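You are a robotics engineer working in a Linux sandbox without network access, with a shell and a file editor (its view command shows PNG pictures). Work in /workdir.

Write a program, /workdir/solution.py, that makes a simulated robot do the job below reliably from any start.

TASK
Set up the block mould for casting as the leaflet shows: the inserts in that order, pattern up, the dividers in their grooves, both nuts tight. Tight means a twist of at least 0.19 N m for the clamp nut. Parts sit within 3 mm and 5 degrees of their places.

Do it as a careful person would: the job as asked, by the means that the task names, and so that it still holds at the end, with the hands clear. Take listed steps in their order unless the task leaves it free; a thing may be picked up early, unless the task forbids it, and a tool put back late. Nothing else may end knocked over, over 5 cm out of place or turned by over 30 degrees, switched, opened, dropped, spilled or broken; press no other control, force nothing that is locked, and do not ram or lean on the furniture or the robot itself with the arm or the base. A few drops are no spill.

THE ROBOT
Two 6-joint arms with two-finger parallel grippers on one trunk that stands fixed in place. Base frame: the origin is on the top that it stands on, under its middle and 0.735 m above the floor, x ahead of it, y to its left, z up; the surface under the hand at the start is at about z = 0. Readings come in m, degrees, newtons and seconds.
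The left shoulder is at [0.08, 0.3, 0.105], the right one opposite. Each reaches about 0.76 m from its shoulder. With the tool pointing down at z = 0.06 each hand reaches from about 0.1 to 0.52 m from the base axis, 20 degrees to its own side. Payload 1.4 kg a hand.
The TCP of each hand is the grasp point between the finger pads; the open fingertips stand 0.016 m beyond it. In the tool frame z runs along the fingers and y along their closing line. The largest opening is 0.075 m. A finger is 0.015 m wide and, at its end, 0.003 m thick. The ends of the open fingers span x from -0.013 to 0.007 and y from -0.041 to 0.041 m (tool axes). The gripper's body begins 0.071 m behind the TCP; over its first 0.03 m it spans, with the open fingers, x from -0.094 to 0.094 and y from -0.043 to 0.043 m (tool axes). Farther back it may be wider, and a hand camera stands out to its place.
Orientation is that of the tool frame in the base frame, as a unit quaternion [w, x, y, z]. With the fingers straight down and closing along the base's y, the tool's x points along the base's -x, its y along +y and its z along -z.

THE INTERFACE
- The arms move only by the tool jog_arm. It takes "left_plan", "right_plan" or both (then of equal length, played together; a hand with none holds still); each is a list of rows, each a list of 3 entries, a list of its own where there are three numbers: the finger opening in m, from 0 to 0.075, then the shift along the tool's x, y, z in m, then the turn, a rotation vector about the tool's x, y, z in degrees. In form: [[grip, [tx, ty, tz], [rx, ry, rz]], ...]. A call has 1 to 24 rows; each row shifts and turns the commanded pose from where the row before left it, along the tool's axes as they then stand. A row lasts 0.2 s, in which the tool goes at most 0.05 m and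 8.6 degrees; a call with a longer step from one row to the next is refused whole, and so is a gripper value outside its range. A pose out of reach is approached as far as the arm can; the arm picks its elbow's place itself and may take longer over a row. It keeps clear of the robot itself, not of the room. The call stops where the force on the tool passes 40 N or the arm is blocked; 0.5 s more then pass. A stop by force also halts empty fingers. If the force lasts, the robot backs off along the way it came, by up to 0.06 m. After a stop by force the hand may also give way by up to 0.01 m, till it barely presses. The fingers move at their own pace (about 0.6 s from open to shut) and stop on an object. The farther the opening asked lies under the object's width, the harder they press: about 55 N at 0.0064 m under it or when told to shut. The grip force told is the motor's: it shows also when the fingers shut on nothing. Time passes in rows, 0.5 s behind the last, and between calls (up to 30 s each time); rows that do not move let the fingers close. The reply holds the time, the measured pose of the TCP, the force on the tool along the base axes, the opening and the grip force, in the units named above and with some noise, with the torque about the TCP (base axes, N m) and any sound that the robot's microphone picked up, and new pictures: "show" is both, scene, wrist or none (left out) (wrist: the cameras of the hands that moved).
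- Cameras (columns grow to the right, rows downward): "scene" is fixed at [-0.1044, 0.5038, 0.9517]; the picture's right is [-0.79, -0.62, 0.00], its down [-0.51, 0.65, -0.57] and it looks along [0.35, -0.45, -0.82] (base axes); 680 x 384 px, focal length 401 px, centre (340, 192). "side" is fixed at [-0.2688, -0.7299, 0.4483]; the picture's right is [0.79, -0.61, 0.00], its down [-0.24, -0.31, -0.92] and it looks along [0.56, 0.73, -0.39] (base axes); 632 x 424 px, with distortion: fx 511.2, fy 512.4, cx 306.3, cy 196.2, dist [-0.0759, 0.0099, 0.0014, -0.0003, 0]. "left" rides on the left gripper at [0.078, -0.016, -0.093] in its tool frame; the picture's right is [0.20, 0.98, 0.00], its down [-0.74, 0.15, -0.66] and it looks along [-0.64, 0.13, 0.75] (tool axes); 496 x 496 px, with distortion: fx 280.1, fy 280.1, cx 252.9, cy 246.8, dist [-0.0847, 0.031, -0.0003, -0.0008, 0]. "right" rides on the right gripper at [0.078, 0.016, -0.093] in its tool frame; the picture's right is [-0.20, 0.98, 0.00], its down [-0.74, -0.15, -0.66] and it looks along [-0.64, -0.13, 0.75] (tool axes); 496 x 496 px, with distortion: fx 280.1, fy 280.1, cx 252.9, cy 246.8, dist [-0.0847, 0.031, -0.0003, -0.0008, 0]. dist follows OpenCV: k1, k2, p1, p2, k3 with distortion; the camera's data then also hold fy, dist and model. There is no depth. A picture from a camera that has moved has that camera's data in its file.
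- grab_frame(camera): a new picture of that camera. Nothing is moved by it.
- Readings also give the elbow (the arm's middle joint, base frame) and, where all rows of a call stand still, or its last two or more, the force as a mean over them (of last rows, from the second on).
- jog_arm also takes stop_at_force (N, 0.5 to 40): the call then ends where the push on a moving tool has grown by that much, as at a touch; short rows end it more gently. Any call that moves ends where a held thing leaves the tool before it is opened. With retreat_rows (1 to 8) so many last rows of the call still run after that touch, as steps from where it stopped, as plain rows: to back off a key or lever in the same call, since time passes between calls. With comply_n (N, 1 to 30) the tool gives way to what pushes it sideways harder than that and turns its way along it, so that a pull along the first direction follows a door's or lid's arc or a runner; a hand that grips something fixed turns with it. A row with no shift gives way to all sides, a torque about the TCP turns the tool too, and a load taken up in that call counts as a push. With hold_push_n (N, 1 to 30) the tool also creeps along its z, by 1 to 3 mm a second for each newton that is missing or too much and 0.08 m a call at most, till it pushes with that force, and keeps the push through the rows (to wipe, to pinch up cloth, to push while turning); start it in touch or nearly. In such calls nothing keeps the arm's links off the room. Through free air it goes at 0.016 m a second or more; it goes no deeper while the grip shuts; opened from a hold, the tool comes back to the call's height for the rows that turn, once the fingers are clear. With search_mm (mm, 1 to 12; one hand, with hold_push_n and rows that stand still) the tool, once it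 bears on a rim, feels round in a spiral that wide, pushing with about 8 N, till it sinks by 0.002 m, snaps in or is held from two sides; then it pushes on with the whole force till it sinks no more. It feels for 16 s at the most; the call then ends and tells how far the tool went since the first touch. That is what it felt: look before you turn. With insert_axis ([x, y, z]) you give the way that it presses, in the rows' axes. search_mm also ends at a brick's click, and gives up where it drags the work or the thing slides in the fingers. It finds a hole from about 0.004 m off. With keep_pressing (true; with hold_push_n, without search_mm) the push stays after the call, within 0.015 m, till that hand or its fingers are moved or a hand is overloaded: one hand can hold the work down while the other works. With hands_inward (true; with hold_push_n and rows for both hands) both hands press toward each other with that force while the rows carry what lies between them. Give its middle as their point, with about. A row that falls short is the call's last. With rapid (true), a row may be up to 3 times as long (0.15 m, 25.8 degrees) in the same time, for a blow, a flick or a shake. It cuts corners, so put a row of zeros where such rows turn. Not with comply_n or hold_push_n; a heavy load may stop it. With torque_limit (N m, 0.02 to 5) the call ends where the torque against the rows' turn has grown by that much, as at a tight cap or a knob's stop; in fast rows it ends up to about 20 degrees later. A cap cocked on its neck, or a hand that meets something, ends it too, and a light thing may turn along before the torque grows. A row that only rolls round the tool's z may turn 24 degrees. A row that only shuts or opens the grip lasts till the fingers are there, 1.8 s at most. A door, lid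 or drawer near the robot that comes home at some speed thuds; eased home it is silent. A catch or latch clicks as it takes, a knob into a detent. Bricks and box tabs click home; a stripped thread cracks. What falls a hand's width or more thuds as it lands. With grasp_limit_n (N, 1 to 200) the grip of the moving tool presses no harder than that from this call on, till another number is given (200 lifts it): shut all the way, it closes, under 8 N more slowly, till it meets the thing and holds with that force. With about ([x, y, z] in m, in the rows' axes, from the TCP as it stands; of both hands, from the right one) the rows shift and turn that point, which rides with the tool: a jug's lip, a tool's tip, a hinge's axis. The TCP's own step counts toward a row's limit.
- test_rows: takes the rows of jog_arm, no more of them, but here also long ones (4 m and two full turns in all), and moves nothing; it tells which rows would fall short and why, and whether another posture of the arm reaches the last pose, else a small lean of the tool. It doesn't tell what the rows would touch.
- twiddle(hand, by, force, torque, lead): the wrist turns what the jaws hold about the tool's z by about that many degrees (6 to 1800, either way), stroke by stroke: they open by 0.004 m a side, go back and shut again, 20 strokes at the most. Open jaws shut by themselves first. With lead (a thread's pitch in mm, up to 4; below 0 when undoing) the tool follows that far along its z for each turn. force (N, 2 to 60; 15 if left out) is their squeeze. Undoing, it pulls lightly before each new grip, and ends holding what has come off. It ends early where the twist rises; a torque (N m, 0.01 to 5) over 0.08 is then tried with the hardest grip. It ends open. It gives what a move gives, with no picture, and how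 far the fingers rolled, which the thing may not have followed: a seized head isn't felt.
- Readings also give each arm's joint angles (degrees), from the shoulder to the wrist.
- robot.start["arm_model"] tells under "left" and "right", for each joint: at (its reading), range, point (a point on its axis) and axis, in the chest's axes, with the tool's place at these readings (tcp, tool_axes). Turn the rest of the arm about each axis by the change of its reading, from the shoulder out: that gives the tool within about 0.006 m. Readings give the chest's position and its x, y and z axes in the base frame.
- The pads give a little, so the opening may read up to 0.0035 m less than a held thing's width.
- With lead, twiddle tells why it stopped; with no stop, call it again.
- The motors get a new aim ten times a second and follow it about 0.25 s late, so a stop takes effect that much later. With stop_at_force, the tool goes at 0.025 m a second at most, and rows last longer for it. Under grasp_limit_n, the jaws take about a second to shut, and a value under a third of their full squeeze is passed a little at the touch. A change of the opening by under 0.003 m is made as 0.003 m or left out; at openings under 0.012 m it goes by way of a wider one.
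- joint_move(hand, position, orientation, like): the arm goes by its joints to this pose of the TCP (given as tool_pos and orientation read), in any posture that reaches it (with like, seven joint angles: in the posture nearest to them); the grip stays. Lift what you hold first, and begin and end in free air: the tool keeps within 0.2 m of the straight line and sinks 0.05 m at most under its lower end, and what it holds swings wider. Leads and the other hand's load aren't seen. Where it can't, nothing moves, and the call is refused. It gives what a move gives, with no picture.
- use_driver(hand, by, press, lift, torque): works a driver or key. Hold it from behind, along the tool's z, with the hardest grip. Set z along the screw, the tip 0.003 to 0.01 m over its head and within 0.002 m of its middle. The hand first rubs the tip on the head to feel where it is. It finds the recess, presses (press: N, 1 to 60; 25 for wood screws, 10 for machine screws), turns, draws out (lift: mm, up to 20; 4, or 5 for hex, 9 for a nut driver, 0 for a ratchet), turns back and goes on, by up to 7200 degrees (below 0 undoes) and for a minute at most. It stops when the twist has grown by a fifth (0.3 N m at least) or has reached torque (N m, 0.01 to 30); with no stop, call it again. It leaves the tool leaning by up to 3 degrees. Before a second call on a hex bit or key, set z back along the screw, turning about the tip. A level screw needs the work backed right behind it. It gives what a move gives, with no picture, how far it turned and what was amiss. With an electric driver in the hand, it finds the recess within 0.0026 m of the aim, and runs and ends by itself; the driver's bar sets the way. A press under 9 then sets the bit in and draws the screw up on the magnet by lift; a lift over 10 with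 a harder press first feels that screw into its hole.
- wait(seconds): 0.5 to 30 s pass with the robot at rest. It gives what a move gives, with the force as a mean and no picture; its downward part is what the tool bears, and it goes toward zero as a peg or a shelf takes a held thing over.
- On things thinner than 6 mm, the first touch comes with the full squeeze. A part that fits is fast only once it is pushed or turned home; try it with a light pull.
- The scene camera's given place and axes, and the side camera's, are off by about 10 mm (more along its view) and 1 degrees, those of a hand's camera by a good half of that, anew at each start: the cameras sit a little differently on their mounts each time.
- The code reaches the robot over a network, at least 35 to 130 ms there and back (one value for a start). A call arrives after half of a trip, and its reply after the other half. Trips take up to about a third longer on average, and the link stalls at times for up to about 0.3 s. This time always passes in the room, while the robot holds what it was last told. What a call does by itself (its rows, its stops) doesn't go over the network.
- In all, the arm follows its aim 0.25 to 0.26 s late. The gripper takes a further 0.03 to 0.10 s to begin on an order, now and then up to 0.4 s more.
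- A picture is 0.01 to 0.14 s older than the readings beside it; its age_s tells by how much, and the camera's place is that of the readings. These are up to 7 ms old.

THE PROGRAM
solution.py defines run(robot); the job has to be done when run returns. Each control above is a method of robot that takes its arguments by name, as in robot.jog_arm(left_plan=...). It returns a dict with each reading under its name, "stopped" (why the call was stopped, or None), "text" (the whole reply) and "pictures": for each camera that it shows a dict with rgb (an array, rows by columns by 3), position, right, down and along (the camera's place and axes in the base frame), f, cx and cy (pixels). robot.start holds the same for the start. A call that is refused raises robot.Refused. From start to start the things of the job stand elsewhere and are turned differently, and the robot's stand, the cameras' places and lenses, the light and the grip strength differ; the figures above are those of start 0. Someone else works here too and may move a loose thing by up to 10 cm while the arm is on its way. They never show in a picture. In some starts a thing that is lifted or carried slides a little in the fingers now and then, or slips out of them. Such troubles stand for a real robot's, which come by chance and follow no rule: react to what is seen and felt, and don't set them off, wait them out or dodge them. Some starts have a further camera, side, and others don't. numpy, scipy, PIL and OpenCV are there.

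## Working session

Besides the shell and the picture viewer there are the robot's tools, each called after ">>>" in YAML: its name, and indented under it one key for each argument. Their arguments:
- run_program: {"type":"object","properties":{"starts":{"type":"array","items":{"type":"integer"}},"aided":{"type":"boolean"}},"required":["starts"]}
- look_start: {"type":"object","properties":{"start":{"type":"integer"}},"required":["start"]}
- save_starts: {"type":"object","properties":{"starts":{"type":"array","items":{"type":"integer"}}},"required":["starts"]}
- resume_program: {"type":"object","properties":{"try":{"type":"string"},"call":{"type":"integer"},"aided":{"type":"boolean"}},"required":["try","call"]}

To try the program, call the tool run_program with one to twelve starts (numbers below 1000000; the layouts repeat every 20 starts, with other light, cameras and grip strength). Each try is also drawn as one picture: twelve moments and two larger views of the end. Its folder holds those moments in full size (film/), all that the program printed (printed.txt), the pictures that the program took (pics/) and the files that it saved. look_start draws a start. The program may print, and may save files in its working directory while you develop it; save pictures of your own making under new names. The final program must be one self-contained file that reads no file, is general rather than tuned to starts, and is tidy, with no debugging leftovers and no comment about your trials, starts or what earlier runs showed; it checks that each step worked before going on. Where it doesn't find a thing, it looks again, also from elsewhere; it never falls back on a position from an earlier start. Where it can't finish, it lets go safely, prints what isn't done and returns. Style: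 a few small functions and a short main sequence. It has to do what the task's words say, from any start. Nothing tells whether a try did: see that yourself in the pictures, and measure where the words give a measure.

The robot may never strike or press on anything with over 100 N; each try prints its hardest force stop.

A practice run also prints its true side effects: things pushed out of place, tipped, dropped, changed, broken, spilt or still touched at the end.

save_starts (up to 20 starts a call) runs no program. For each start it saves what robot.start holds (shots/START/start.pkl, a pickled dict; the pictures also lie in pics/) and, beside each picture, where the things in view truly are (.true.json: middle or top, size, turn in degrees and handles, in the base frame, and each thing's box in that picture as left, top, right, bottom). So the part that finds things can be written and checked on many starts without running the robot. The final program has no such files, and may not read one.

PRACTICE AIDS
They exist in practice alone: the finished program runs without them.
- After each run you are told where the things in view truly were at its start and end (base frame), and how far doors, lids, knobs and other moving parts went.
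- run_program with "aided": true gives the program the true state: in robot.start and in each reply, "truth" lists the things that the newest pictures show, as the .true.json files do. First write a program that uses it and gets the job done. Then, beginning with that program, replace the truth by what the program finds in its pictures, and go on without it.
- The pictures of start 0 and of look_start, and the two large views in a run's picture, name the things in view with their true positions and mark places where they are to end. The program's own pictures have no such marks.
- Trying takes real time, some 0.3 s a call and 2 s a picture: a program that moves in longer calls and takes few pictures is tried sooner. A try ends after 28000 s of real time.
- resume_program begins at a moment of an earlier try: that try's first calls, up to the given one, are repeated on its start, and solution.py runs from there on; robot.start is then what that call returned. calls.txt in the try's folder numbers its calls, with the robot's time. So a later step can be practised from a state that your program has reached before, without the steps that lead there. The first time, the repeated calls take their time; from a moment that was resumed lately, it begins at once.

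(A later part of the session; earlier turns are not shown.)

```bash
cd /workdir; cat src/a_core.py src/b_shapes.py src/c_links.py src/c_parts.py
```

```text
"""Sets up the block mould: inserts, rails, dividers, clamp bars, nuts.

The hand cameras measure every part by matching the edges of its model to the picture.
Lengths are in metres, angles in degrees, poses are 4 x 4 matrices in the base frame.
"""
import collections
import contextlib
import itertools

import cv2
import numpy as np
from numpy.linalg import inv, norm
from scipy import ndimage
from scipy.optimize import least_squares, linear_sum_assignment
from scipy.spatial import ConvexHull, cKDTree
from scipy.spatial.transform import Rotation

MM = 0.001
UP = np.array([0.0, 0.0, 1.0])


class Trouble(Exception):
    """A step did not work out."""


# ---------------------------------------------------------------- poses

def shift(x=0.0, y=0.0, z=0.0):
    x, y, z = np.broadcast_arrays(x, y, z)
    pose = np.tile(np.eye(4), x.shape + (1, 1))
    pose[..., :3, 3] = np.stack([x, y, z], -1)
    return pose


def turn(axis, degrees):
    angle = np.radians(degrees)
    i, j = {"x": (1, 2), "y": (2, 0), "z": (0, 1)}[axis]
    pose = np.tile(np.eye(4), np.shape(angle) + (1, 1))
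    pose[..., i, i] = pose[..., j, j] = np.cos(angle)
    pose[..., j, i], pose[..., i, j] = np.sin(angle), -np.sin(angle)
    return pose


def from_step(step):
    """The pose for a shift and a rotation vector."""
    pose = shift(*step[..., :3].T)
    pose[..., :3, :3] = Rotation.from_rotvec(step[..., 3:], degrees=True).as_matrix()
    return pose


def to_step(pose):
    return np.concatenate([pose[..., :3, 3], Rotation.from_matrix(pose[..., :3, :3]).as_rotvec(degrees=True)], -1)


def between(start, end, step):
    """Poses along the straight way, both ends included; a degree counts as a millimetre."""
    way = to_step(inv(start) @ end)
    count = int(max(norm(way[:3]), norm(way[3:]) * MM) / step) + 2
    return start @ from_step(np.linspace(0, 1, count)[:, None] * way)


def carry(pose, points):
    return points @ np.swapaxes(pose[..., :3, :3], -1, -2) + pose[..., None, :3, 3]


def place_of(pose):
    return shift(*pose[:3, 3])


def yaw_of(vector):
    return np.degrees(np.arctan2(vector[1], vector[0]))


def tilt_of(pose):
    return np.degrees(np.arccos(np.clip(pose[..., 2, 2], -1, 1)))


def hand_down(yaw, pitch):
    """Fingers down, the camera behind them as seen along yaw, the tips swung ahead by pitch."""
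    return turn("z", yaw) @ turn("y", 180.0 - np.asarray(pitch))


def spread(x, y, z, about_x, about_y, about_z):
    """Standard deviations of a pose, given in millimetres and degrees."""
    return np.array([x * MM, y * MM, z * MM, about_x, about_y, about_z])


# ---------------------------------------------------------------- shapes (built from millimetres)

class Shape:
    """Convex solids for sight lines and clearance, and the lines that show in a picture."""

    def __init__(self, planes=(), dots=(), edges=(), drums=()):
        self.planes = np.reshape(planes, (-1, 14, 4))
        self.dots = np.reshape(dots, (-1, 3))
        self.edges = np.reshape(edges, (-1, 2, 3))
        self.drums = np.reshape(drums, (-1, 3, 3))

    def __add__(self, other):
        return Shape(*map(np.concatenate, zip(vars(self).values(), vars(other).values())))

    def at(self, pose):
        drums = np.concatenate([carry(pose, self.drums[:, :2]), self.drums[:, 2:]], 1)
        return Shape(self.planes @ inv(pose), carry(pose, self.dots), carry(pose, self.edges), drums)

    def bare(self):
        return Shape(self.planes, self.dots)

    def near(self, point, reach):
        heights = self.planes[..., :3] @ point + self.planes[..., 3]
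        return Shape(self.planes[heights.max(-1) < reach], self.dots[norm(self.dots - point, axis=1) < reach])

    def lines_from(self, eye):
        """The short pieces of all edges and of the drums' outlines."""
        lines = [self.edges]
        for bottom, top, (radius, _, _) in self.drums:
            axis = (top - bottom) / norm(top - bottom)
            side = np.cross(axis, eye - bottom)
            sine = min(radius / norm(side), 1.0)
            side /= norm(side)
            for sign in (-1, 1):
                out = radius * (sign * side * np.sqrt(1 - sine ** 2) + np.cross(side, axis) * sine)
                lines.append(pieces(bottom + out, top + out, 2 * MM))
        return np.concatenate(lines)

    def distance(self, points):
        """How far points lie outside the solids (negative: inside)."""
        heights = points @ self.planes[..., :3].reshape(-1, 3).T + self.planes[..., 3].ravel()
        return heights.reshape(points.shape[:-1] + self.planes.shape[:2]).max(-1).min(-1, initial=1.0)

    def hides(self, eye, points, margin):
        """Which points lie behind the solids, these grown by the margin."""
        start = self.planes[..., :3] @ eye + self.planes[..., 3] - margin
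        rate = np.einsum("nc,mkc->nmk", points - eye, self.planes[..., :3])
        crossing = -start / np.where(rate == 0, 1e-12, rate)
        enter = np.where(rate < 0, crossing, 0.0).max(-1)
        leave = np.where(rate >= 0, crossing, 1.0).min(-1)
        return (np.maximum(enter, 0.0) < np.minimum(leave, 1.0)).any(-1)


def pieces(start, end, length):
    points = np.linspace(start, end, max(2, int(norm(end - start) / length)) + 1)
    return np.stack([points[:-1], points[1:]], 1)


def line(*corners, length=3):
    corners = np.array(corners, float) * MM
    return Shape(edges=np.concatenate([pieces(a, b, length * MM) for a, b in zip(corners, corners[1:])]))


def rectangle(xs, ys, z, length=3):
    return line(*[(xs[i], ys[j], z) for i, j in ((0, 0), (1, 0), (1, 1), (0, 1), (0, 0))], length=length)


def circle(x, y, z, radius):
    angles = np.linspace(0, 2 * np.pi, int(2 * radius) + 7)
    points = np.c_[x + radius * np.cos(angles), y + radius * np.sin(angles), np.full(len(angles), z)] * MM
    return Shape(edges=np.stack([points[:-1], points[1:]], 1))


def solid(corners, spacing=8):
    """The convex hull of the corners, with dots along its ridges."""
    hull = ConvexHull(np.array(corners, float) * MM)
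    planes = np.unique(hull.equations.round(7) + 0.0, axis=0)
    if len(planes) > 14: raise ValueError(len(planes))  #dev
    touching = np.abs(hull.points @ planes[:, :3].T + planes[:, 3]) < 1e-6
    ridges = [pieces(hull.points[i], hull.points[j], spacing * MM) for i, j in itertools.combinations(hull.vertices, 2)
              if (touching[i] & touching[j]).sum() > 1]
    return Shape(np.resize(planes, (14, 4)), np.unique(np.concatenate(ridges).reshape(-1, 3).round(6), axis=0))


def box(xs, ys, zs, length=3):
    uprights = [line((x, y, zs[0]), (x, y, zs[1]), length=length) for x in xs for y in ys]
    rims = [rectangle(xs, ys, z, length) for z in zs]
    return sum(uprights + rims, solid(list(itertools.product(xs, ys, zs)), 3 * length))


def drum(x, y, zs, radius, sides=12):
    angles = np.arange(sides) * 2 * np.pi / sides
    body = solid([(x + radius * np.cos(a), y + radius * np.sin(a), z) for a in angles for z in zs])
    return body + Shape(drums=np.array([(x, y, zs[0]), (x, y, zs[1]), (radius, 0, 0)]) * MM)


# ---------------------------------------------------------------- the arm's geometry

SHOULDER_OUT, SHOULDER_UP = 0.02, 0.105
UPPER_ARM, FOREARM, FOREARM_BEND, WRIST_LINK = 0.264, 0.25225, 13.76, 0.074
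WRIST_TO_TOOL = shift(0.044, 0.0, 0.1663)


def link_poses(joints, foot):
    """Shoulder, elbow, wrist and tool for joint angles (swing, three bends, lean, roll)."""
    swing, lift, bend, pitch, lean, roll = np.moveaxis(joints, -1, 0)
    shoulder = shift(*foot, SHOULDER_UP) @ turn("z", swing) @ shift(SHOULDER_OUT) @ turn("y", lift)
    elbow = shoulder @ shift(z=UPPER_ARM) @ turn("y", bend - FOREARM_BEND)
    wrist = elbow @ shift(z=FOREARM) @ turn("y", pitch + FOREARM_BEND) @ shift(z=WRIST_LINK)
    return shoulder, elbow, wrist, wrist @ turn("x", lean) @ turn("z", roll) @ WRIST_TO_TOOL


def joints_for(tool, foot):
    """The joint angles for tool poses; NaN where the arm is too short."""
    wrist = tool @ inv(WRIST_TO_TOOL)
    x, y, z = np.moveaxis(wrist[..., :3, 3] - [*foot, SHOULDER_UP], -1, 0)
    swing = np.degrees(np.arctan2(y, x))
    axes = turn("z", -swing) @ wrist
    total = np.arctan2(axes[..., 0, 2], axes[..., 2, 2]) % (2 * np.pi)
    out = np.hypot(x, y) - SHOULDER_OUT - WRIST_LINK * np.sin(total)
    z = z - WRIST_LINK * np.cos(total)
    with np.errstate(invalid="ignore"):
        knee = np.arccos((out ** 2 + z ** 2 - UPPER_ARM ** 2 - FOREARM ** 2) / (2 * UPPER_ARM * FOREARM))
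    lift = np.arctan2(out, z) - np.arctan2(FOREARM * np.sin(knee), UPPER_ARM + FOREARM * np.cos(knee))
    bend = knee + np.radians(FOREARM_BEND)
    lean = -np.arcsin(np.clip(axes[..., 1, 2], -1, 1))
    roll = np.arctan2(axes[..., 1, 0], axes[..., 1, 1])
    return np.degrees(np.stack([np.radians(swing), lift, bend, total - lift - bend, lean, roll], -1))


# ---------------------------------------------------------------- the mould's parts and the hand

POST_X, POST_Y, STUD_TOP = 38, 101, 60
POCKETS_Y, GROOVES_Y = (56, 0, -56), (84, 28, -28, -84)
RACK_X, RACK_Y = -70, (-215, -260, -305, -350)
PLATE_TOP, BOARD_TOP = 21.5 * MM, 9.5 * MM


def plate_shape():
    shape = box((-70, 70), (-125, 125), (-12, 0), 5) + line((-54, -125, 0), (-54, 125, 0), length=5)
    for y in POCKETS_Y:
        shape += rectangle((-25, 25), (y - 25, y + 25), 0, 4)
    for x, y in itertools.product((-POST_X, POST_X), (-POST_Y, 0, POST_Y)):
        shape += drum(x, y, (0, 49 if y else STUD_TOP - 1), 3, 6)
    return shape


def insert_shape():
    return box((-24.5, 24.5), (-24.5, 24.5), (0, 17.8), 2)


def rail_shape():
    """The holes lie on the y axis; the grooves open toward -x."""
    outline = [(9, 113), (-13, 113)]
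    for y in GROOVES_Y:
        outline += [(-13, y + 3.5), (-7.5, y + 3.5), (-7.5, y - 3.5), (-13, y - 3.5)]
    outline += [(-13, -113), (9, -113), (9, 113)]
    shape = box((-13, 9), (-113, 113), (0, 40)).bare()
    for z in (0, 40):
        shape += line(*[(x, y, z) for x, y in outline])
        shape += sum((circle(0, y, z, 3.7) for y in (-POST_Y, 0, POST_Y)), Shape())
    return sum((line((x, y, 0), (x, y, 40), length=4) for x, y in outline[1:] if x != -7.5), shape)


def bar_shape():
    holes = [circle(0, y, z, 3.7) for y in (-POST_Y, 0, POST_Y) for z in (0, 8)]
    return sum(holes, box((-12, 12), (-113, 113), (0, 8)))


def divider_shape():
    return box((-30, 30), (-3, 3), (0, 40), 2)


def nut_shape():
    rims = [circle(0, 0, z, radius) for z, radius in ((0, 8), (5, 13.1), (16, 13.1), (0, 3), (16, 3))]
    return sum(rims, drum(0, 0, (0, 5), 8) + drum(0, 0, (5, 16), 13.1))


def finger_shape():
    """The finger on the +y side, its pad at y = 0."""
    levels = [(16, -6, 2.7), (-11, -31, 7.4), (-43, -62, 21), (-71, -94, 27)]
    corners = [[(x, y, z) for x in (4.5, far) for y in (0, thick)] for z, far, thick in levels]
    outline = line((4.5, 0, 16), (4.5, 2.7, 16), (4.5, 7.4, -10.8), (4.5, 17.9, -36), length=1.5)
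    outline += line((-6, 0, 16), (-8.8, 0, 13), (-16.5, 0, 5), (-35.3, 1.1, -16), length=1.5)
    return outline + solid(sum(corners[:2], []), 5) + solid(sum(corners[1:], []), 10)


def fittings_shape():
    """The dividers' rack and the battens for the bars, which are fixed to the work board."""
    rack = [box((RACK_X - 25, RACK_X + 25), (y + side - 3, y + side + 3), (-12, 0), 4) for y in RACK_Y for side in (-7, 7)]
    battens = [box((25, 135), (y - 5, y + 5), (-12, -4), 5) for y in (-370, -230)]
    return sum(rack + battens, Shape()).bare()


PLATE, FITTINGS, FINGER = plate_shape(), fittings_shape(), finger_shape()
SLAB, STRIP = box((-160, 200), (-450, 450), (-21, -12), 10), box((-70, -54), (-125, 125), (-12, 0))
FINGERTIP, PADS = shift(-0.75 * MM, 0, 16 * MM), shift(-2.5 * MM, 0, 9 * MM)
PITCHES = (-30, -20, -10, 0, 7, 14, 21, 28, 35, 42)
MIRROR = np.diag([1.0, -1.0, 1.0, 1.0])
PALM = box((-94, 12), (-65, 65), (-110, -60), 8).bare()
WRIST = box((-80, -8), (-36, 36), (-200, -110), 10).bare()
CAMERA_BODY = box((-20, 20), (-20, 20), (-25, 2), 5).bare()


def hand_shape(opening):
    finger = FINGER.at(shift(y=opening / 2))
    return PALM + finger + finger.at(MIRROR)


def grasps(yaws, heights, offsets=(0,), pitches=PITCHES, leans=(), point=FINGERTIP, frame=np.eye(4), penalty=0):
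    """Hand poses in a part's frame with a point of the fingers at a height, and what speaks against each."""
    attitudes = [(pitch, 0) for pitch in pitches] + [(0, lean) for lean in leans]
    yaw, height, offset, pitch, lean = np.array([(*spot, *attitude) for spot in itertools.product(yaws, heights, offsets)
                                                 for attitude in attitudes]).T
    height = height + 5 * np.abs(np.sin(np.radians(pitch))) * (point is FINGERTIP)
    spots = frame @ shift(z=height * MM) @ turn("z", yaw) @ shift(offset * MM)
    awkward = np.abs(offset) / 30 + np.minimum(((pitch - 3) / 20) ** 2, 9) + np.abs(lean) * 0.7
    return spots @ hand_down(0, pitch) @ turn("x", lean) @ inv(point), awkward + penalty


def marks(spots, z):
    """For points in the holes and grooves of a top face: a point on the face before, the point, one behind."""
    return np.array([[(x + aside, y + along, z) for along in (-6.5, inside, 6.5)]
                     for x, y in spots for aside in (-1, 1) for inside in (-2, 0, 2)]) * MM


class Kind:
    """A sort of loose part: its shape and colours, how it is held and how far it sinks in.

    It lies at one of its leans, after a fall also at one of its falls, and comes upright from one of its rightings.
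    """

    def __init__(self, name, count, shape, colours, twins, holds, sink, squeeze=200, marks=None,
                 leans=(0,), falls=(), rightings=(0,)):
        self.name, self.count, self.shape, self.colours, self.twins = name, count, shape, colours, np.array(twins)
        self.grasps, self.awkward = map(np.concatenate, zip(*holds))
        self.sink, self.squeeze, self.marks, self.rightings = sink * MM, squeeze, marks, rightings
        self.middle, self.size = shift(*(shape.dots.min(0) + shape.dots.max(0)) / 2), np.ptp(shape.dots, axis=0)
        self.length = self.size.max()
        self.rests, self.falls = ([self.leaning(lean) for lean in angles] for angles in (leans, falls))

    def leaning(self, degrees):
        """The part on the floor, its middle over the origin, tipped about its long axis."""
        pose = turn("x" if self.size[0] > self.size[1] + MM else "y", degrees) @ inv(self.middle)
        return shift(z=-carry(pose, self.shape.dots)[:, 2].min()) @ pose

    def width(self, grasp):
        return self.size[np.abs(grasp[:3, 1]).argmax()]


# Colours are polygons over log(red / green) and log(blue / green).
PINK = [(0.3, 0.3), (0.85, 0.3), (0.85, -0.05), (0.7, -0.25), (0.3, -0.03)]
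GREEN = [(-1.2, -0.15), (-0.2, -0.15), (-0.12, -1.6), (-1.2, -1.6)]
BLUE = [(-1.2, 0.1), (-0.3, 0.1), (-0.25, 0.8), (-1.2, 0.8)]
BROWN = [(0.37, -0.3), (0.8, -0.4), (1.2, -0.9), (1.2, -1.9), (0.6, -1.9), (0.42, -0.8)]
RED = [(0.75, 0.0), (2.5, 0.2), (2.5, -0.9), (1.3, -0.8), (0.8, -0.3)]
GREY = [(-0.2, -0.2), (0.18, -0.2), (0.18, 0.25), (-0.2, 0.25)]
BRASS = [(-0.1, -0.3), (0.06, -0.33), (0.28, -0.68), (0.42, -1.1), (0.55, -1.9), (0.1, -1.9)]

TOO_AWKWARD = 6  # such a grasp will do to move a part, but not to seat it
SAME, HALF_TURN, QUARTERS, ALL_ROUND = np.eye(4), turn("z", 180), (0, 90, 180, 270), range(0, 360, 15)
ALONG, HOLES = (-60, -42, -14, 0, 14, 42, 60), [(0, y) for y in (-POST_Y, 0, POST_Y)]
DRAWN_BACK = (-42, -37, -32, -26, -14, 0)
SIDEWAYS = tuple(side + lean for side in (-90, 90) for lean in (-39, -32, -22, 0, 22, 32, 39))
INSERTS = [Kind(name + " insert", 1, insert_shape(), colours, turn("z", QUARTERS), sink=4, squeeze=22,
                holds=[grasps(QUARTERS, [7]), grasps(QUARTERS, [9], (-14, 0, 7, 14), DRAWN_BACK, penalty=TOO_AWKWARD)])
           for name, colours in (("flower", PINK), ("pyramid", GREEN), ("ring", BLUE))]
RAIL = Kind("rail", 2, rail_shape(), BROWN, [SAME], sink=STUD_TOP, falls=(90, -90), rightings=(35, -35, 90, -90),
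            holds=[grasps((90, 270), [21], ALONG, leans=(-20, -10, 10, 20), frame=shift(-2 * MM))]
            + [grasps((90, 270), [0], (-42, 0, 42), (-10, 0, 14, 28), penalty=TOO_AWKWARD, frame=side)
               for side in shift(-2 * MM, 0, 20 * MM) @ turn("y", (90, -90))],
            marks=marks(HOLES + [(-10, y) for y in GROOVES_Y], 40))
DIVIDER = Kind("divider", 4, divider_shape(), None, [SAME, HALF_TURN], sink=40, falls=(90,), rightings=(0, 90, -90),
               holds=[grasps((0, 180), [27])]
               + [grasps((90, 270), (-1.5, 0), (-8, 0, 8), (-39, -35, 0, 38, 44), penalty=TOO_AWKWARD, frame=side)
                  for side in shift(z=20 * MM) @ turn("x", (90, -90))])
BAR = Kind("clamp bar", 2, bar_shape(), RED, [SAME, HALF_TURN], sink=STUD_TOP - 40,
           holds=[grasps((90, 270), [1], ALONG, leans=(-10, 10))], marks=marks(HOLES, 8))
BAR.rests.append(shift(z=8 * MM) @ BAR.rests[0])
NUT = Kind("nut", 2, nut_shape(), BRASS, turn("z", ALL_ROUND), sink=STUD_TOP - 48,
           leans=(0, 44, 90), rightings=(0, 22, -22, 90),
           holds=[grasps(ALL_ROUND, [11.5], pitches=PITCHES + SIDEWAYS, point=PADS),
                  grasps(ALL_ROUND, [13], [-4], DRAWN_BACK, point=PADS, penalty=TOO_AWKWARD),
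                  grasps(ALL_ROUND, (4, 18), pitches=SIDEWAYS, point=PADS, penalty=TOO_AWKWARD)])
KINDS = INSERTS + [RAIL, DIVIDER, BAR, NUT]
```

```bash
cd /workdir; cat src/d_view.py src/e_arm.py
```

```text
# ---------------------------------------------------------------- pictures

SIZE = 544
FAINT_EDGE = 0.025
DEPTHS = range(-16, 17, 4)


class View:
    """A hand-camera picture, freed of distortion, with the camera's pose and the hand in front of it."""

    def __init__(self, picture, camera, hand, grey=0.0):
        self.camera, self.hand, self.focal, self.located = camera, hand, picture["f"], False
        lens = np.array([[picture["f"], 0, picture["cx"]], [0, picture.get("fy", picture["f"]), picture["cy"]], [0, 0, 1]])
        plain = np.array([[self.focal, 0, SIZE / 2], [0, self.focal, SIZE / 2], [0, 0, 1]])
        source, _ = cv2.initUndistortRectifyMap(lens, np.array(picture.get("dist", np.zeros(5))), None, plain,
                                                (SIZE, SIZE), cv2.CV_32FC2)
        rgb = cv2.remap(np.float32(picture["rgb"]), source, None, cv2.INTER_CUBIC, borderMode=cv2.BORDER_REPLICATE)
        self.rgb = np.maximum(rgb, 0)
        self.inside = np.zeros((SIZE, SIZE), bool)
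        self.inside[3:-3, 3:-3] = ((source > 3) & (source < np.array(picture["rgb"].shape[1::-1]) - 4)).all(-1)[3:-3, 3:-3]
        self.tones = np.log(self.rgb + 12)
        levels = np.log(cv2.GaussianBlur(self.rgb, None, 0.9) + 2)
        self.chroma = levels[..., ::2] - levels[..., 1:2] - grey
        self.free = self.inside.copy()
        for planes in hand.planes:
            self.free &= ~self.covered_by(hand.dots[Shape(planes).distance(hand.dots) < 1e-5], 2)
        smooth = cv2.GaussianBlur(self.tones, None, 0.8)
        slope = (cv2.Scharr(smooth, -1, 1, 0) + 1j * cv2.Scharr(smooth, -1, 0, 1)) / 32
        heading = (slope ** 2).mean(-1)
        heading *= self.inside / (cv2.dilate(np.abs(heading), np.ones((3, 3))) + FAINT_EDGE ** 2)
        self.headings = np.dstack([heading.real, heading.imag]).astype(np.float32)

    @property
    def eye(self):
        return self.camera[:3, 3]

    def move(self, motion):
        self.camera, self.hand = motion @ self.camera, self.hand.at(motion)

    def pixels(self, points):
        local = carry(inv(self.camera), points)
        return local[..., :2] / np.maximum(local[..., 2:], 0.01) * self.focal + SIZE / 2

    def points_at(self, pixels, height):
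        """Where the sight lines through pixels come down to a height."""
        rays = (pixels - SIZE / 2) / self.focal @ self.camera[:3, :2].T + self.camera[:3, 2]
        return self.eye + rays * (height - self.eye[2]) / np.minimum(rays[..., 2:], -0.01)

    def covered_by(self, points, grown=0):
        mask = np.zeros((SIZE, SIZE), np.uint8)
        cv2.fillConvexPoly(mask, cv2.convexHull(np.int32(self.pixels(points) * 8)), 1, shift=3)
        return cv2.dilate(mask, np.ones((2 * grown + 1,) * 2)) > 0

    def tint(self, colours):
        """Where the picture has one of the colours."""
        table = cv2.fillPoly(np.zeros((SIZE, SIZE), np.uint8), [np.int32(np.multiply(colours, 100) + SIZE / 2)], 1)
        return np.float32(look_up(table, self.chroma * 100 + SIZE / 2) * (self.rgb.max(-1) > 12) * self.inside)

    def pale(self):
        """Where the picture is grey, and lighter than its surroundings."""
        light = cv2.GaussianBlur(self.rgb[..., 2], None, 1.5)
        return self.tint(GREY) * (light > 1.35 * cv2.medianBlur(np.uint8(np.minimum(light, 255)), 121) + 4)

    def shows(self, points, hiders=Shape()):
        ahead = (points - self.eye) @ self.camera[:3, 2] > 0.02
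        seen = ahead & look_up(self.inside, self.pixels(points))
        seen[seen] = ~(self.hand + hiders).hides(self.eye, points[seen], 0.6 * MM)
        return seen

    def lines(self, shape, hiders=Shape()):
        """The pieces of a shape's edges that this picture can show."""
        lines = shape.lines_from(self.eye)
        lines = lines[self.shows(lines.mean(1), hiders)]
        lines = lines[~shape.hides(self.eye, lines.mean(1), -0.15 * MM)]
        return lines[norm(np.diff(self.pixels(lines), axis=1)[:, 0], axis=1) > 0.8]

    def crossings(self, lines):
        """Middles and normals of line pieces in the picture."""
        ends = self.pixels(lines)
        along = ends[..., 1, :] - ends[..., 0, :]
        return ends.mean(-2), along[..., ::-1] * [1, -1] / (norm(along, axis=-1, keepdims=True) + 1e-9)

    def edges_near(self, middles, normals, reach):
        """Offsets along the normals to the nearest clear edge, and its strength."""
        offsets = np.arange(-reach - 2, reach + 2.1, 0.5)
        across = middles[:, None] + offsets[:, None] * normals[:, None]
        along = (normals[:, ::-1] * [1, -1])[:, None]
        profile = sum(cv2.remap(self.rgb, np.float32(across + k * along), None, cv2.INTER_CUBIC) + 12 for k in range(-2, 3))
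        profile /= np.maximum(profile.mean(1, keepdims=True), 12)
        slope = norm(ndimage.gaussian_filter1d(profile, 1.5, axis=1, order=1), axis=2) * 2 / np.sqrt(3)
        before, here, after = slope[:, 2:-4], slope[:, 3:-3], slope[:, 4:-2]
        merit = ((here > before) & (here >= after)) * here / (here + FAINT_EDGE) / (1 + (offsets[3:-3] / reach) ** 2)
        best = np.arange(len(merit)), merit.argmax(1)
        bend = np.minimum(before - 2 * here + after, -1e-9)[best]
        return offsets[3:-3][best[1]] + 0.25 * (before - after)[best] / bend, here[best] * (merit[best] > 0)


def look_up(image, pixels):
    column, row = np.moveaxis(np.clip(np.rint(pixels), 0, SIZE - 1).astype(int), -1, 0)
    return image[row, column]


# ---------------------------------------------------------------- matching a model to a picture

def rarity(lines):
    """Weights that let the few lines across a long part count nearly as much as the many along it."""
    ways = np.diff(lines, axis=1)[:, 0]
    ways /= norm(ways, axis=1, keepdims=True)
    weights = ((np.abs(ways @ ways.T) > 0.8).sum(1) + 8.0) ** -0.75
    return weights / weights.sum()


class Match:
    """The motion that brings a shape onto its edges in a picture, within a spread about a pivot."""

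    def __init__(self, view, shape, pivot, spread, hiders=Shape(), tint=None):
        self.view, self.pivot, self.spread = view, pivot, spread
        self.step, self.count, self.share, self.doubt = np.zeros(6), 0, 0.0, spread
        lines = view.lines(shape, hiders)
        if len(lines) >= 12:
            self.search(lines, shape.dots[view.shows(shape.dots, hiders)], tint)
        for reaches in ((2.5, 2.0), (1.5, 1.5, 1.5)):
            lines = carry(inv(self.motion), view.lines(shape.at(self.motion), hiders))
            for reach in reaches if len(lines) >= 12 else ():
                self.refine(lines, reach)

    @property
    def motion(self):
        return self.motions(self.step)

    def motions(self, steps):
        """Steps are counted in standard deviations."""
        return self.pivot @ from_step(steps * self.spread) @ inv(self.pivot)

    def moved(self, steps, lines):
        return carry(self.motions(steps), lines.reshape(-1, 3)).reshape(steps.shape[:-1] + lines.shape)

    def search(self, lines, dots, tint):
        """Draws ever closer crowds of poses round those that lie best on edges and on the part's colour."""
        view, random = self.view, np.random.default_rng(0)
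        lines = lines[np.argsort(random.exponential(size=len(lines)) / rarity(lines))[:140]]
        dots, weights = dots[random.permutation(len(dots))[:60]], rarity(lines)
        tint = None if tint is None else cv2.GaussianBlur(tint, None, 1)

        def ranked(steps, blur):
            middles, normals = view.crossings(self.moved(steps, lines))
            headings = look_up(cv2.GaussianBlur(view.headings, None, blur), middles)
            nx, ny = np.moveaxis(normals, -1, 0)
            score = np.maximum(headings[..., 0] * (nx * nx - ny * ny) + headings[..., 1] * 2 * nx * ny, 0) @ weights
            if tint is not None and len(dots):
                score += 0.5 * look_up(tint, view.pixels(self.moved(steps, dots))).mean(1)
            return steps[np.argsort(0.002 * (steps ** 2).sum(1) - score)]

        steps = np.r_[[np.zeros(6)], random.normal(size=(1200, 6))]
        for _ in range(9):
            scatter = np.median(norm(view.pixels(self.moved(steps[:100], lines[:, 0])).std(0), axis=-1))
            best = ranked(steps, np.clip(scatter / 4, 0.7, 3.0))[:20]
            if scatter < 1.2:
                break
            noise = random.multivariate_normal(np.zeros(6), np.cov(best.T) + 1e-6 * np.eye(6), 300)
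            steps = np.r_[best[random.integers(0, 20, 300) * random.integers(1, 21, 300) // 20] + 0.7 * noise, best]
        slides = np.linspace(-4, 4, 81)[:, None, None] * np.eye(6)[:3]
        self.step = ranked(best[0] + slides.reshape(-1, 6), 0.7)[0]

    def refine(self, lines, reach):
        middles, normals = self.view.crossings(self.moved(self.step + np.r_[[np.zeros(6)], 0.01 * np.eye(6)], lines))
        offsets, strength = self.view.edges_near(middles[0], normals[0], reach)
        rates = ((middles[1:] - middles[0]) * normals[0]).sum(-1).T / 0.01
        change = np.zeros(6)
        for scale in (reach / 2, reach / 3, reach / 4):
            misses = offsets - rates @ change
            weights = strength ** 2 / (strength ** 2 + FAINT_EDGE ** 2) / (1 + (misses / scale) ** 2)
            stiffness = rates.T * weights @ rates + np.eye(6)
            change = np.linalg.solve(stiffness, rates.T * weights @ offsets - self.step)
        self.step = self.step + change
        found = (np.abs(offsets - rates @ change) < 0.7) & (strength > 0.4 * FAINT_EDGE)
        self.count, self.share = found.sum(), found @ rarity(lines)
        self.doubt = np.sqrt(np.diag(inv(stiffness))) * self.spread


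def by_marks(view, kind, pose, may_turn):
    """A long part slid along itself, or turned round, where its holes and grooves clearly stand out more so."""
    slides = shift(y=np.arange(-62, 63) * MM)
    poses = np.concatenate([pose @ slides] + [pose @ kind.middle @ HALF_TURN @ inv(kind.middle) @ slides] * may_turn)
    pixels = view.pixels(carry(poses, kind.marks.reshape(-1, 3))).reshape(len(poses), -1, 3, 2)
    before, inside, behind = np.moveaxis(look_up(cv2.GaussianBlur(view.tones, None, 0.8), pixels), 2, 0)
    contrast = np.minimum(norm(inside - before, axis=-1), norm(inside - behind, axis=-1)) - norm(before - behind, axis=-1) / 2
    score = (np.clip(contrast, 0, 0.4) * look_up(view.free, pixels).all(-1)).sum(1)
    score[len(slides):] *= 0.65
    best = np.flatnonzero(score >= 0.95 * score.max())
    return poses[best[len(best) // 2]] if score.max() > 1.3 * score[61:64].max() + 0.8 else None


def turned_round(before, after):
    return before[:3, 0] @ after[:3, 0] < 0


def measure(view, kind, pose, doubt, hiders=Shape(), pads=None):
    """The pose near a guess at which a part best fits the picture, and how well it fits (0 to 1)."""
    tint = view.tint(kind.colours) if kind.colours else None
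    pivot = pose @ kind.middle if pads is None else pads
    match = Match(view, kind.shape.at(pose), pivot, doubt, hiders, tint)
    pose = match.motion @ pose
    slid = None if kind.marks is None else by_marks(view, kind, pose, may_turn=pads is None)
    if slid is not None:
        other = Match(view, kind.shape.at(slid), pivot, np.minimum(doubt, spread(1, 1, 1, 1, 1, 1)), hiders, tint)
        DEV.log("    slide", to_step(inv(pose) @ slid) * U, "%.2f %.2f" % (match.share, other.share))  #dev
        if other.share > match.share - (0.12 if turned_round(pose, slid) else 0.02):
            match, pose = other, other.motion @ slid
    DEV.match(view, kind.name, match, kind.shape.at(pose), hiders)  #dev
    if tint is None:
        return pose, match.share
    dots = carry(pose, kind.shape.dots)
    body = view.covered_by(dots) & view.free
    halo = view.covered_by(dots, 5) & view.free
    glare = view.rgb[..., :2].min(-1) > 235
    overlap = np.maximum(tint, glare)[body].sum() / (body.sum() + tint[halo & ~body].sum() + 1)
    return pose, np.sqrt(match.share * overlap) * min(1, look_up(view.inside, view.pixels(dots)).mean() / 0.7)


def at_best_depth(view, kind, pose, hiders):
    """Tries a small part nearer and farther along the line of sight, where a search is most easily misled."""
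    sight = (pose[:3, 3] - view.eye) / norm(pose[:3, 3] - view.eye)
    fits = [measure(view, kind, shift(*sight * depth * MM) @ pose, spread(0.8, 0.8, 0.8, 2, 2, 1), hiders) for depth in DEPTHS]
    return fits[np.argmax([fit - 0.002 * abs(depth) for (_, fit), depth in zip(fits, DEPTHS)])]


# ---------------------------------------------------------------- an arm

WIDE_OPEN = 0.075
LOWEST = np.array([-140, -85, 30, -86, -85, -115])
HIGHEST = np.array([140, 115, 170, 86, 85, 115])
FRICTION = np.array([0.25, 0.7, 0.6, 0.6, 0.4, 0.45])
TREMBLE = np.repeat([1.9, -1.7, 1.5, -1.3, 1.1, -0.9, 0.7, -0.5, 0], 2)[:-1, None] * FRICTION * [1, 1, -1, 1, 1, 1]
SWAY_ROWS = np.array([8, 8, 8, 7, 7, 5.4])
CALIBRATION_SPREAD = np.r_[5.0, [3.0] * 5, spread(0.3, 0.3, 0.3, 0.3, 0.3, 0.3), 30 * MM, 30 * MM, 5 * MM]


def camera_of(picture):
    pose = shift(*picture["position"])
    pose[:3, :3] = Rotation.from_matrix(np.c_[picture["right"], picture["down"], picture["along"]]).as_matrix()
    return pose


class Arm:
    """Moves one arm, and learns from its camera how far the readings lie from the truth."""

    def __init__(self, robot, side):
        self.robot, self.side = robot, side
        self.outward = 1 if side == "left" else -1
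        self.foot = np.add(robot.start["arm_model"][side]["point"][0], robot.start["chest position"])[:2]
        self.errors, self.sightings, self.fix, self.swayed, self.mount_known = np.zeros(15), [], np.eye(4), 0, False
        self.grip, self.command, self.lag, self.grey = WIDE_OPEN, None, np.zeros(6), np.array([0.03, -0.06])
        self.note(robot.start)
        self.plain_mount = inv(self.reading) @ camera_of(robot.start["pictures"][side])

    def note(self, reply):
        self.reply, self.opening = reply, reply[self.side + "_width"]
        self.reading = shift(*reply[self.side + "_tool_pos"])
        self.reading[:3, :3] = Rotation.from_quat(np.roll(reply[self.side + "_orientation"], -1)).as_matrix()
        angles = np.delete(reply[self.side + "_joint angles"], 2) - [0, 0, 0, 0, 90, 0]
        angles *= [-self.outward, 1, 1, 1, -self.outward, -self.outward]
        finer = joints_for(self.reading, self.foot)
        self.joints = finer if np.abs(finer - angles).max() < 1 else angles

    def model(self, joints, errors):
        """The true pose of the hand, given the errors of the joints (6), the camera's mount (6) and the foot (3)."""
        return shift(*errors[12:]) @ link_poses(joints + errors[:6], self.foot)[-1]

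    def mount_for(self, errors):
        return FINGERTIP @ from_step(errors[6:12]) @ inv(FINGERTIP) @ self.plain_mount

    def pose_at(self, joints):
        return self.fix @ self.model(joints, self.errors)

    @property
    def pose(self):
        return self.pose_at(self.joints)

    @property
    def stand(self):
        """Where the arm's foot is, as measured against the mould."""
        return self.foot + self.errors[12:14]

    def solve(self, poses):
        """The readings at which the hand truly stands at the poses."""
        return joints_for(inv(self.fix @ shift(*self.errors[12:])) @ poses, self.foot) - self.errors[:6]

    def reach(self, poses):
        joints = self.solve(poses)
        if (self.margin(joints) < -3).any():
            raise Trouble("a pose is out of reach")
        return joints

    def body(self, opening):
        return (hand_shape(opening) + WRIST + CAMERA_BODY.at(self.plain_mount)).bare()

    def margin(self, joints):
        """Degrees to the nearest joint limit; negative out of reach."""
        return np.nan_to_num(np.minimum(joints - LOWEST, HIGHEST - joints).min(-1), nan=-99.0)

    def learn(self, camera):
        """Takes in where the camera truly is now."""
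        self.sightings.append((self.joints, camera))
        joints, cameras = map(np.array, zip(*self.sightings[-40:] + self.sightings[:8]))

        def misses(scaled):
            errors = scaled * CALIBRATION_SPREAD
            apart = to_step(self.mount_for(errors) @ inv(cameras) @ self.model(joints, errors))
            return np.r_[(apart / spread(1.5, 1.5, 1.5, 0.4, 0.4, 0.4)).ravel(), scaled]

        self.errors = least_squares(misses, self.errors / CALIBRATION_SPREAD, loss="soft_l1", f_scale=2).x * CALIBRATION_SPREAD
        self.fix = camera @ inv(self.model(self.joints, self.errors) @ self.mount_for(self.errors))

    def find_mount(self):
        """Tells from the fingers' outline where the camera sits on the hand."""
        view = self.picture()
        fingers, view.hand = Shape(edges=view.hand.edges), Shape()
        pivot = place_of(self.pose @ FINGERTIP) @ inv(place_of(view.camera)) @ view.camera
        match = max((Match(view, fingers, pivot, spread(size, size, 1.6 * size, 0.6, 0.6, 0.6)) for size in (4, 7, 10)),
                    key=lambda match: match.share)
        DEV.log("mount", self.side, match.share, match.step * match.spread * U)  #dev
        if match.share > 0.8:
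            self.plain_mount = inv(match.motion @ self.pose) @ view.camera
        return match.share > 0.8

    def picture(self):
        picture = self.robot.grab_frame(camera=self.side)["pictures"][self.side]
        view = View(picture, self.pose @ self.mount_for(self.errors), hand_shape(self.opening).at(self.pose), self.grey)
        DEV.view(self, view, picture)  #dev
        return view

    def anchor(self):
        """Makes the command known again, after the start or a stop of either arm."""
        x, y, z, w = Rotation.from_matrix(self.reading[:3, :3]).as_quat()
        self.command = self.joints
        with contextlib.suppress(self.robot.Refused):
            self.note(self.robot.joint_move(hand=self.side, position=self.reading[:3, 3].tolist(), orientation=[w, x, y, z],
                                            like=self.reply[self.side + "_joint angles"]))

    def plan(self, path):
        """The rows from each entry of a path of joints to the next, as a call takes them."""
        poses = link_poses(np.array(path), self.foot)[-1]
        steps = to_step(inv(poses[:-1]) @ poses[1:])
        return {self.side + "_plan": [[float(self.grip), step[:3].tolist(), step[3:].tolist()] for step in steps]}

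    def gets_to(self, pose, margin):
        """Asks the robot whether the hand stays clear of its body at a pose that is nearer to it by a margin."""
        inward = min(np.r_[self.stand - pose[:2, 3], 0], np.r_[-pose[:2, 3], 0], key=norm)
        if norm(inward) > 0.25:
            return True
        goal = self.solve(shift(*inward / norm(inward) * margin) @ pose)
        path = np.linspace(self.joints if self.command is None else self.command, goal, 9)
        return self.margin(goal) > 0 and "no clear posture" not in self.robot.test_rows(**self.plan(path))["text"]

    def follow(self, path, **options):
        """Commands the joints through a path, a row for each entry or more. True if nothing stopped it."""
        if self.command is None:
            self.anchor()
        points = [self.command]
        for joints in path:
            step = to_step(inv(link_poses(points[-1], self.foot)[-1]) @ link_poses(joints, self.foot)[-1])
            count = max(norm(step[:3]) / 0.035, norm(step[3:]) / 8.2, np.abs(joints - points[-1]).max() / 11)
            points += list(np.linspace(points[-1], joints, int(count / (2.5 if "rapid" in options else 1)) + 2)[1:])
        for first in range(0, len(points) - 1, 24):
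            try:
                self.note(self.robot.jog_arm(**self.plan(points[first:first + 25]), **options))
            except self.robot.Refused as refusal:
                self.command = None
                raise Trouble("a move was refused") from refusal
            DEV.jog(self, points[first + 1:first + 25], options)  #dev
            if self.reply["stopped"] or "out of reach" in self.reply["text"]:
                self.command = None
                return False
        self.command = points[-1]
        return True

    def set_grip(self, opening, **options):
        self.grip = opening
        self.follow([self.joints if self.command is None else self.command], **options)

    def glide(self, *poses, step=10 * MM, **options):
        """Goes straight from pose to pose, leading each joint by its friction."""
        legs = [self.reach(between(start, end, step)) for start, end in zip((self.pose,) + poses, poses)]
        led = [leg[1:] + 0.8 * FRICTION * np.clip((leg[-1] - leg[0]) / 0.3, -1, 1) for leg in legs]
        return self.follow(np.concatenate(led) + self.lag, **options)

    def rise(self, height):
        """Goes straight up by a height, or as much of it as is within reach."""
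        poses = shift(z=np.linspace(0, height, 8)[1:]) @ self.pose
        within = np.logical_and.accumulate(self.margin(self.solve(poses)) > -2)
        return not within.any() or self.glide(poses[within][-1])

    def shimmy(self, poses, pivot, sway, step):
        """Goes from pose to pose while swaying about a pivot, so that a held part finds its way in."""
        way = np.concatenate([between(start, end, step)[1:] for start, end in zip(poses, poses[1:])])
        waves = np.sin(2 * np.pi * ((self.swayed + np.arange(len(way)))[:, None] / SWAY_ROWS + [0.25, 0, 0, 0, 0, 0]))
        path = self.reach(pivot @ from_step(waves * sway) @ inv(pivot) @ way)
        lead = 0.8 * FRICTION * np.clip(np.diff(path, axis=0, prepend=[self.joints]) / 0.08, -1, 1)
        self.swayed += len(way)
        return self.follow(path + lead + self.lag)

    def relax(self):
        """Stops pressing on what the hand touches."""
        self.follow([self.joints + self.lag])

    def miss(self, pose, points, upright=1.0):
        """How far points fixed to the hand lie from where they would with the hand at the pose."""
        return norm((carry(pose, points) - carry(self.pose, points)) * [1, 1, upright], axis=1).max()

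    def settle(self, pose, points, tolerance, tries=3, upright=1.0):
        """Brings the hand to a near pose with a dying tremble, which takes the friction out of the joints."""
        for _ in range(tries):
            if self.miss(pose, points, upright) < tolerance:
                break
            goal = self.reach(pose)
            self.follow(goal + self.lag + TREMBLE)
            self.lag = np.clip(self.lag + 0.4 * (goal - self.joints), -3, 3)
            DEV.log("   settle", round(self.miss(pose, points, upright) * 1e3, 2), to_step(inv(place_of(pose)) @ self.pose @ inv(pose) @ place_of(pose)) * U, "lag", self.lag)  #dev
```

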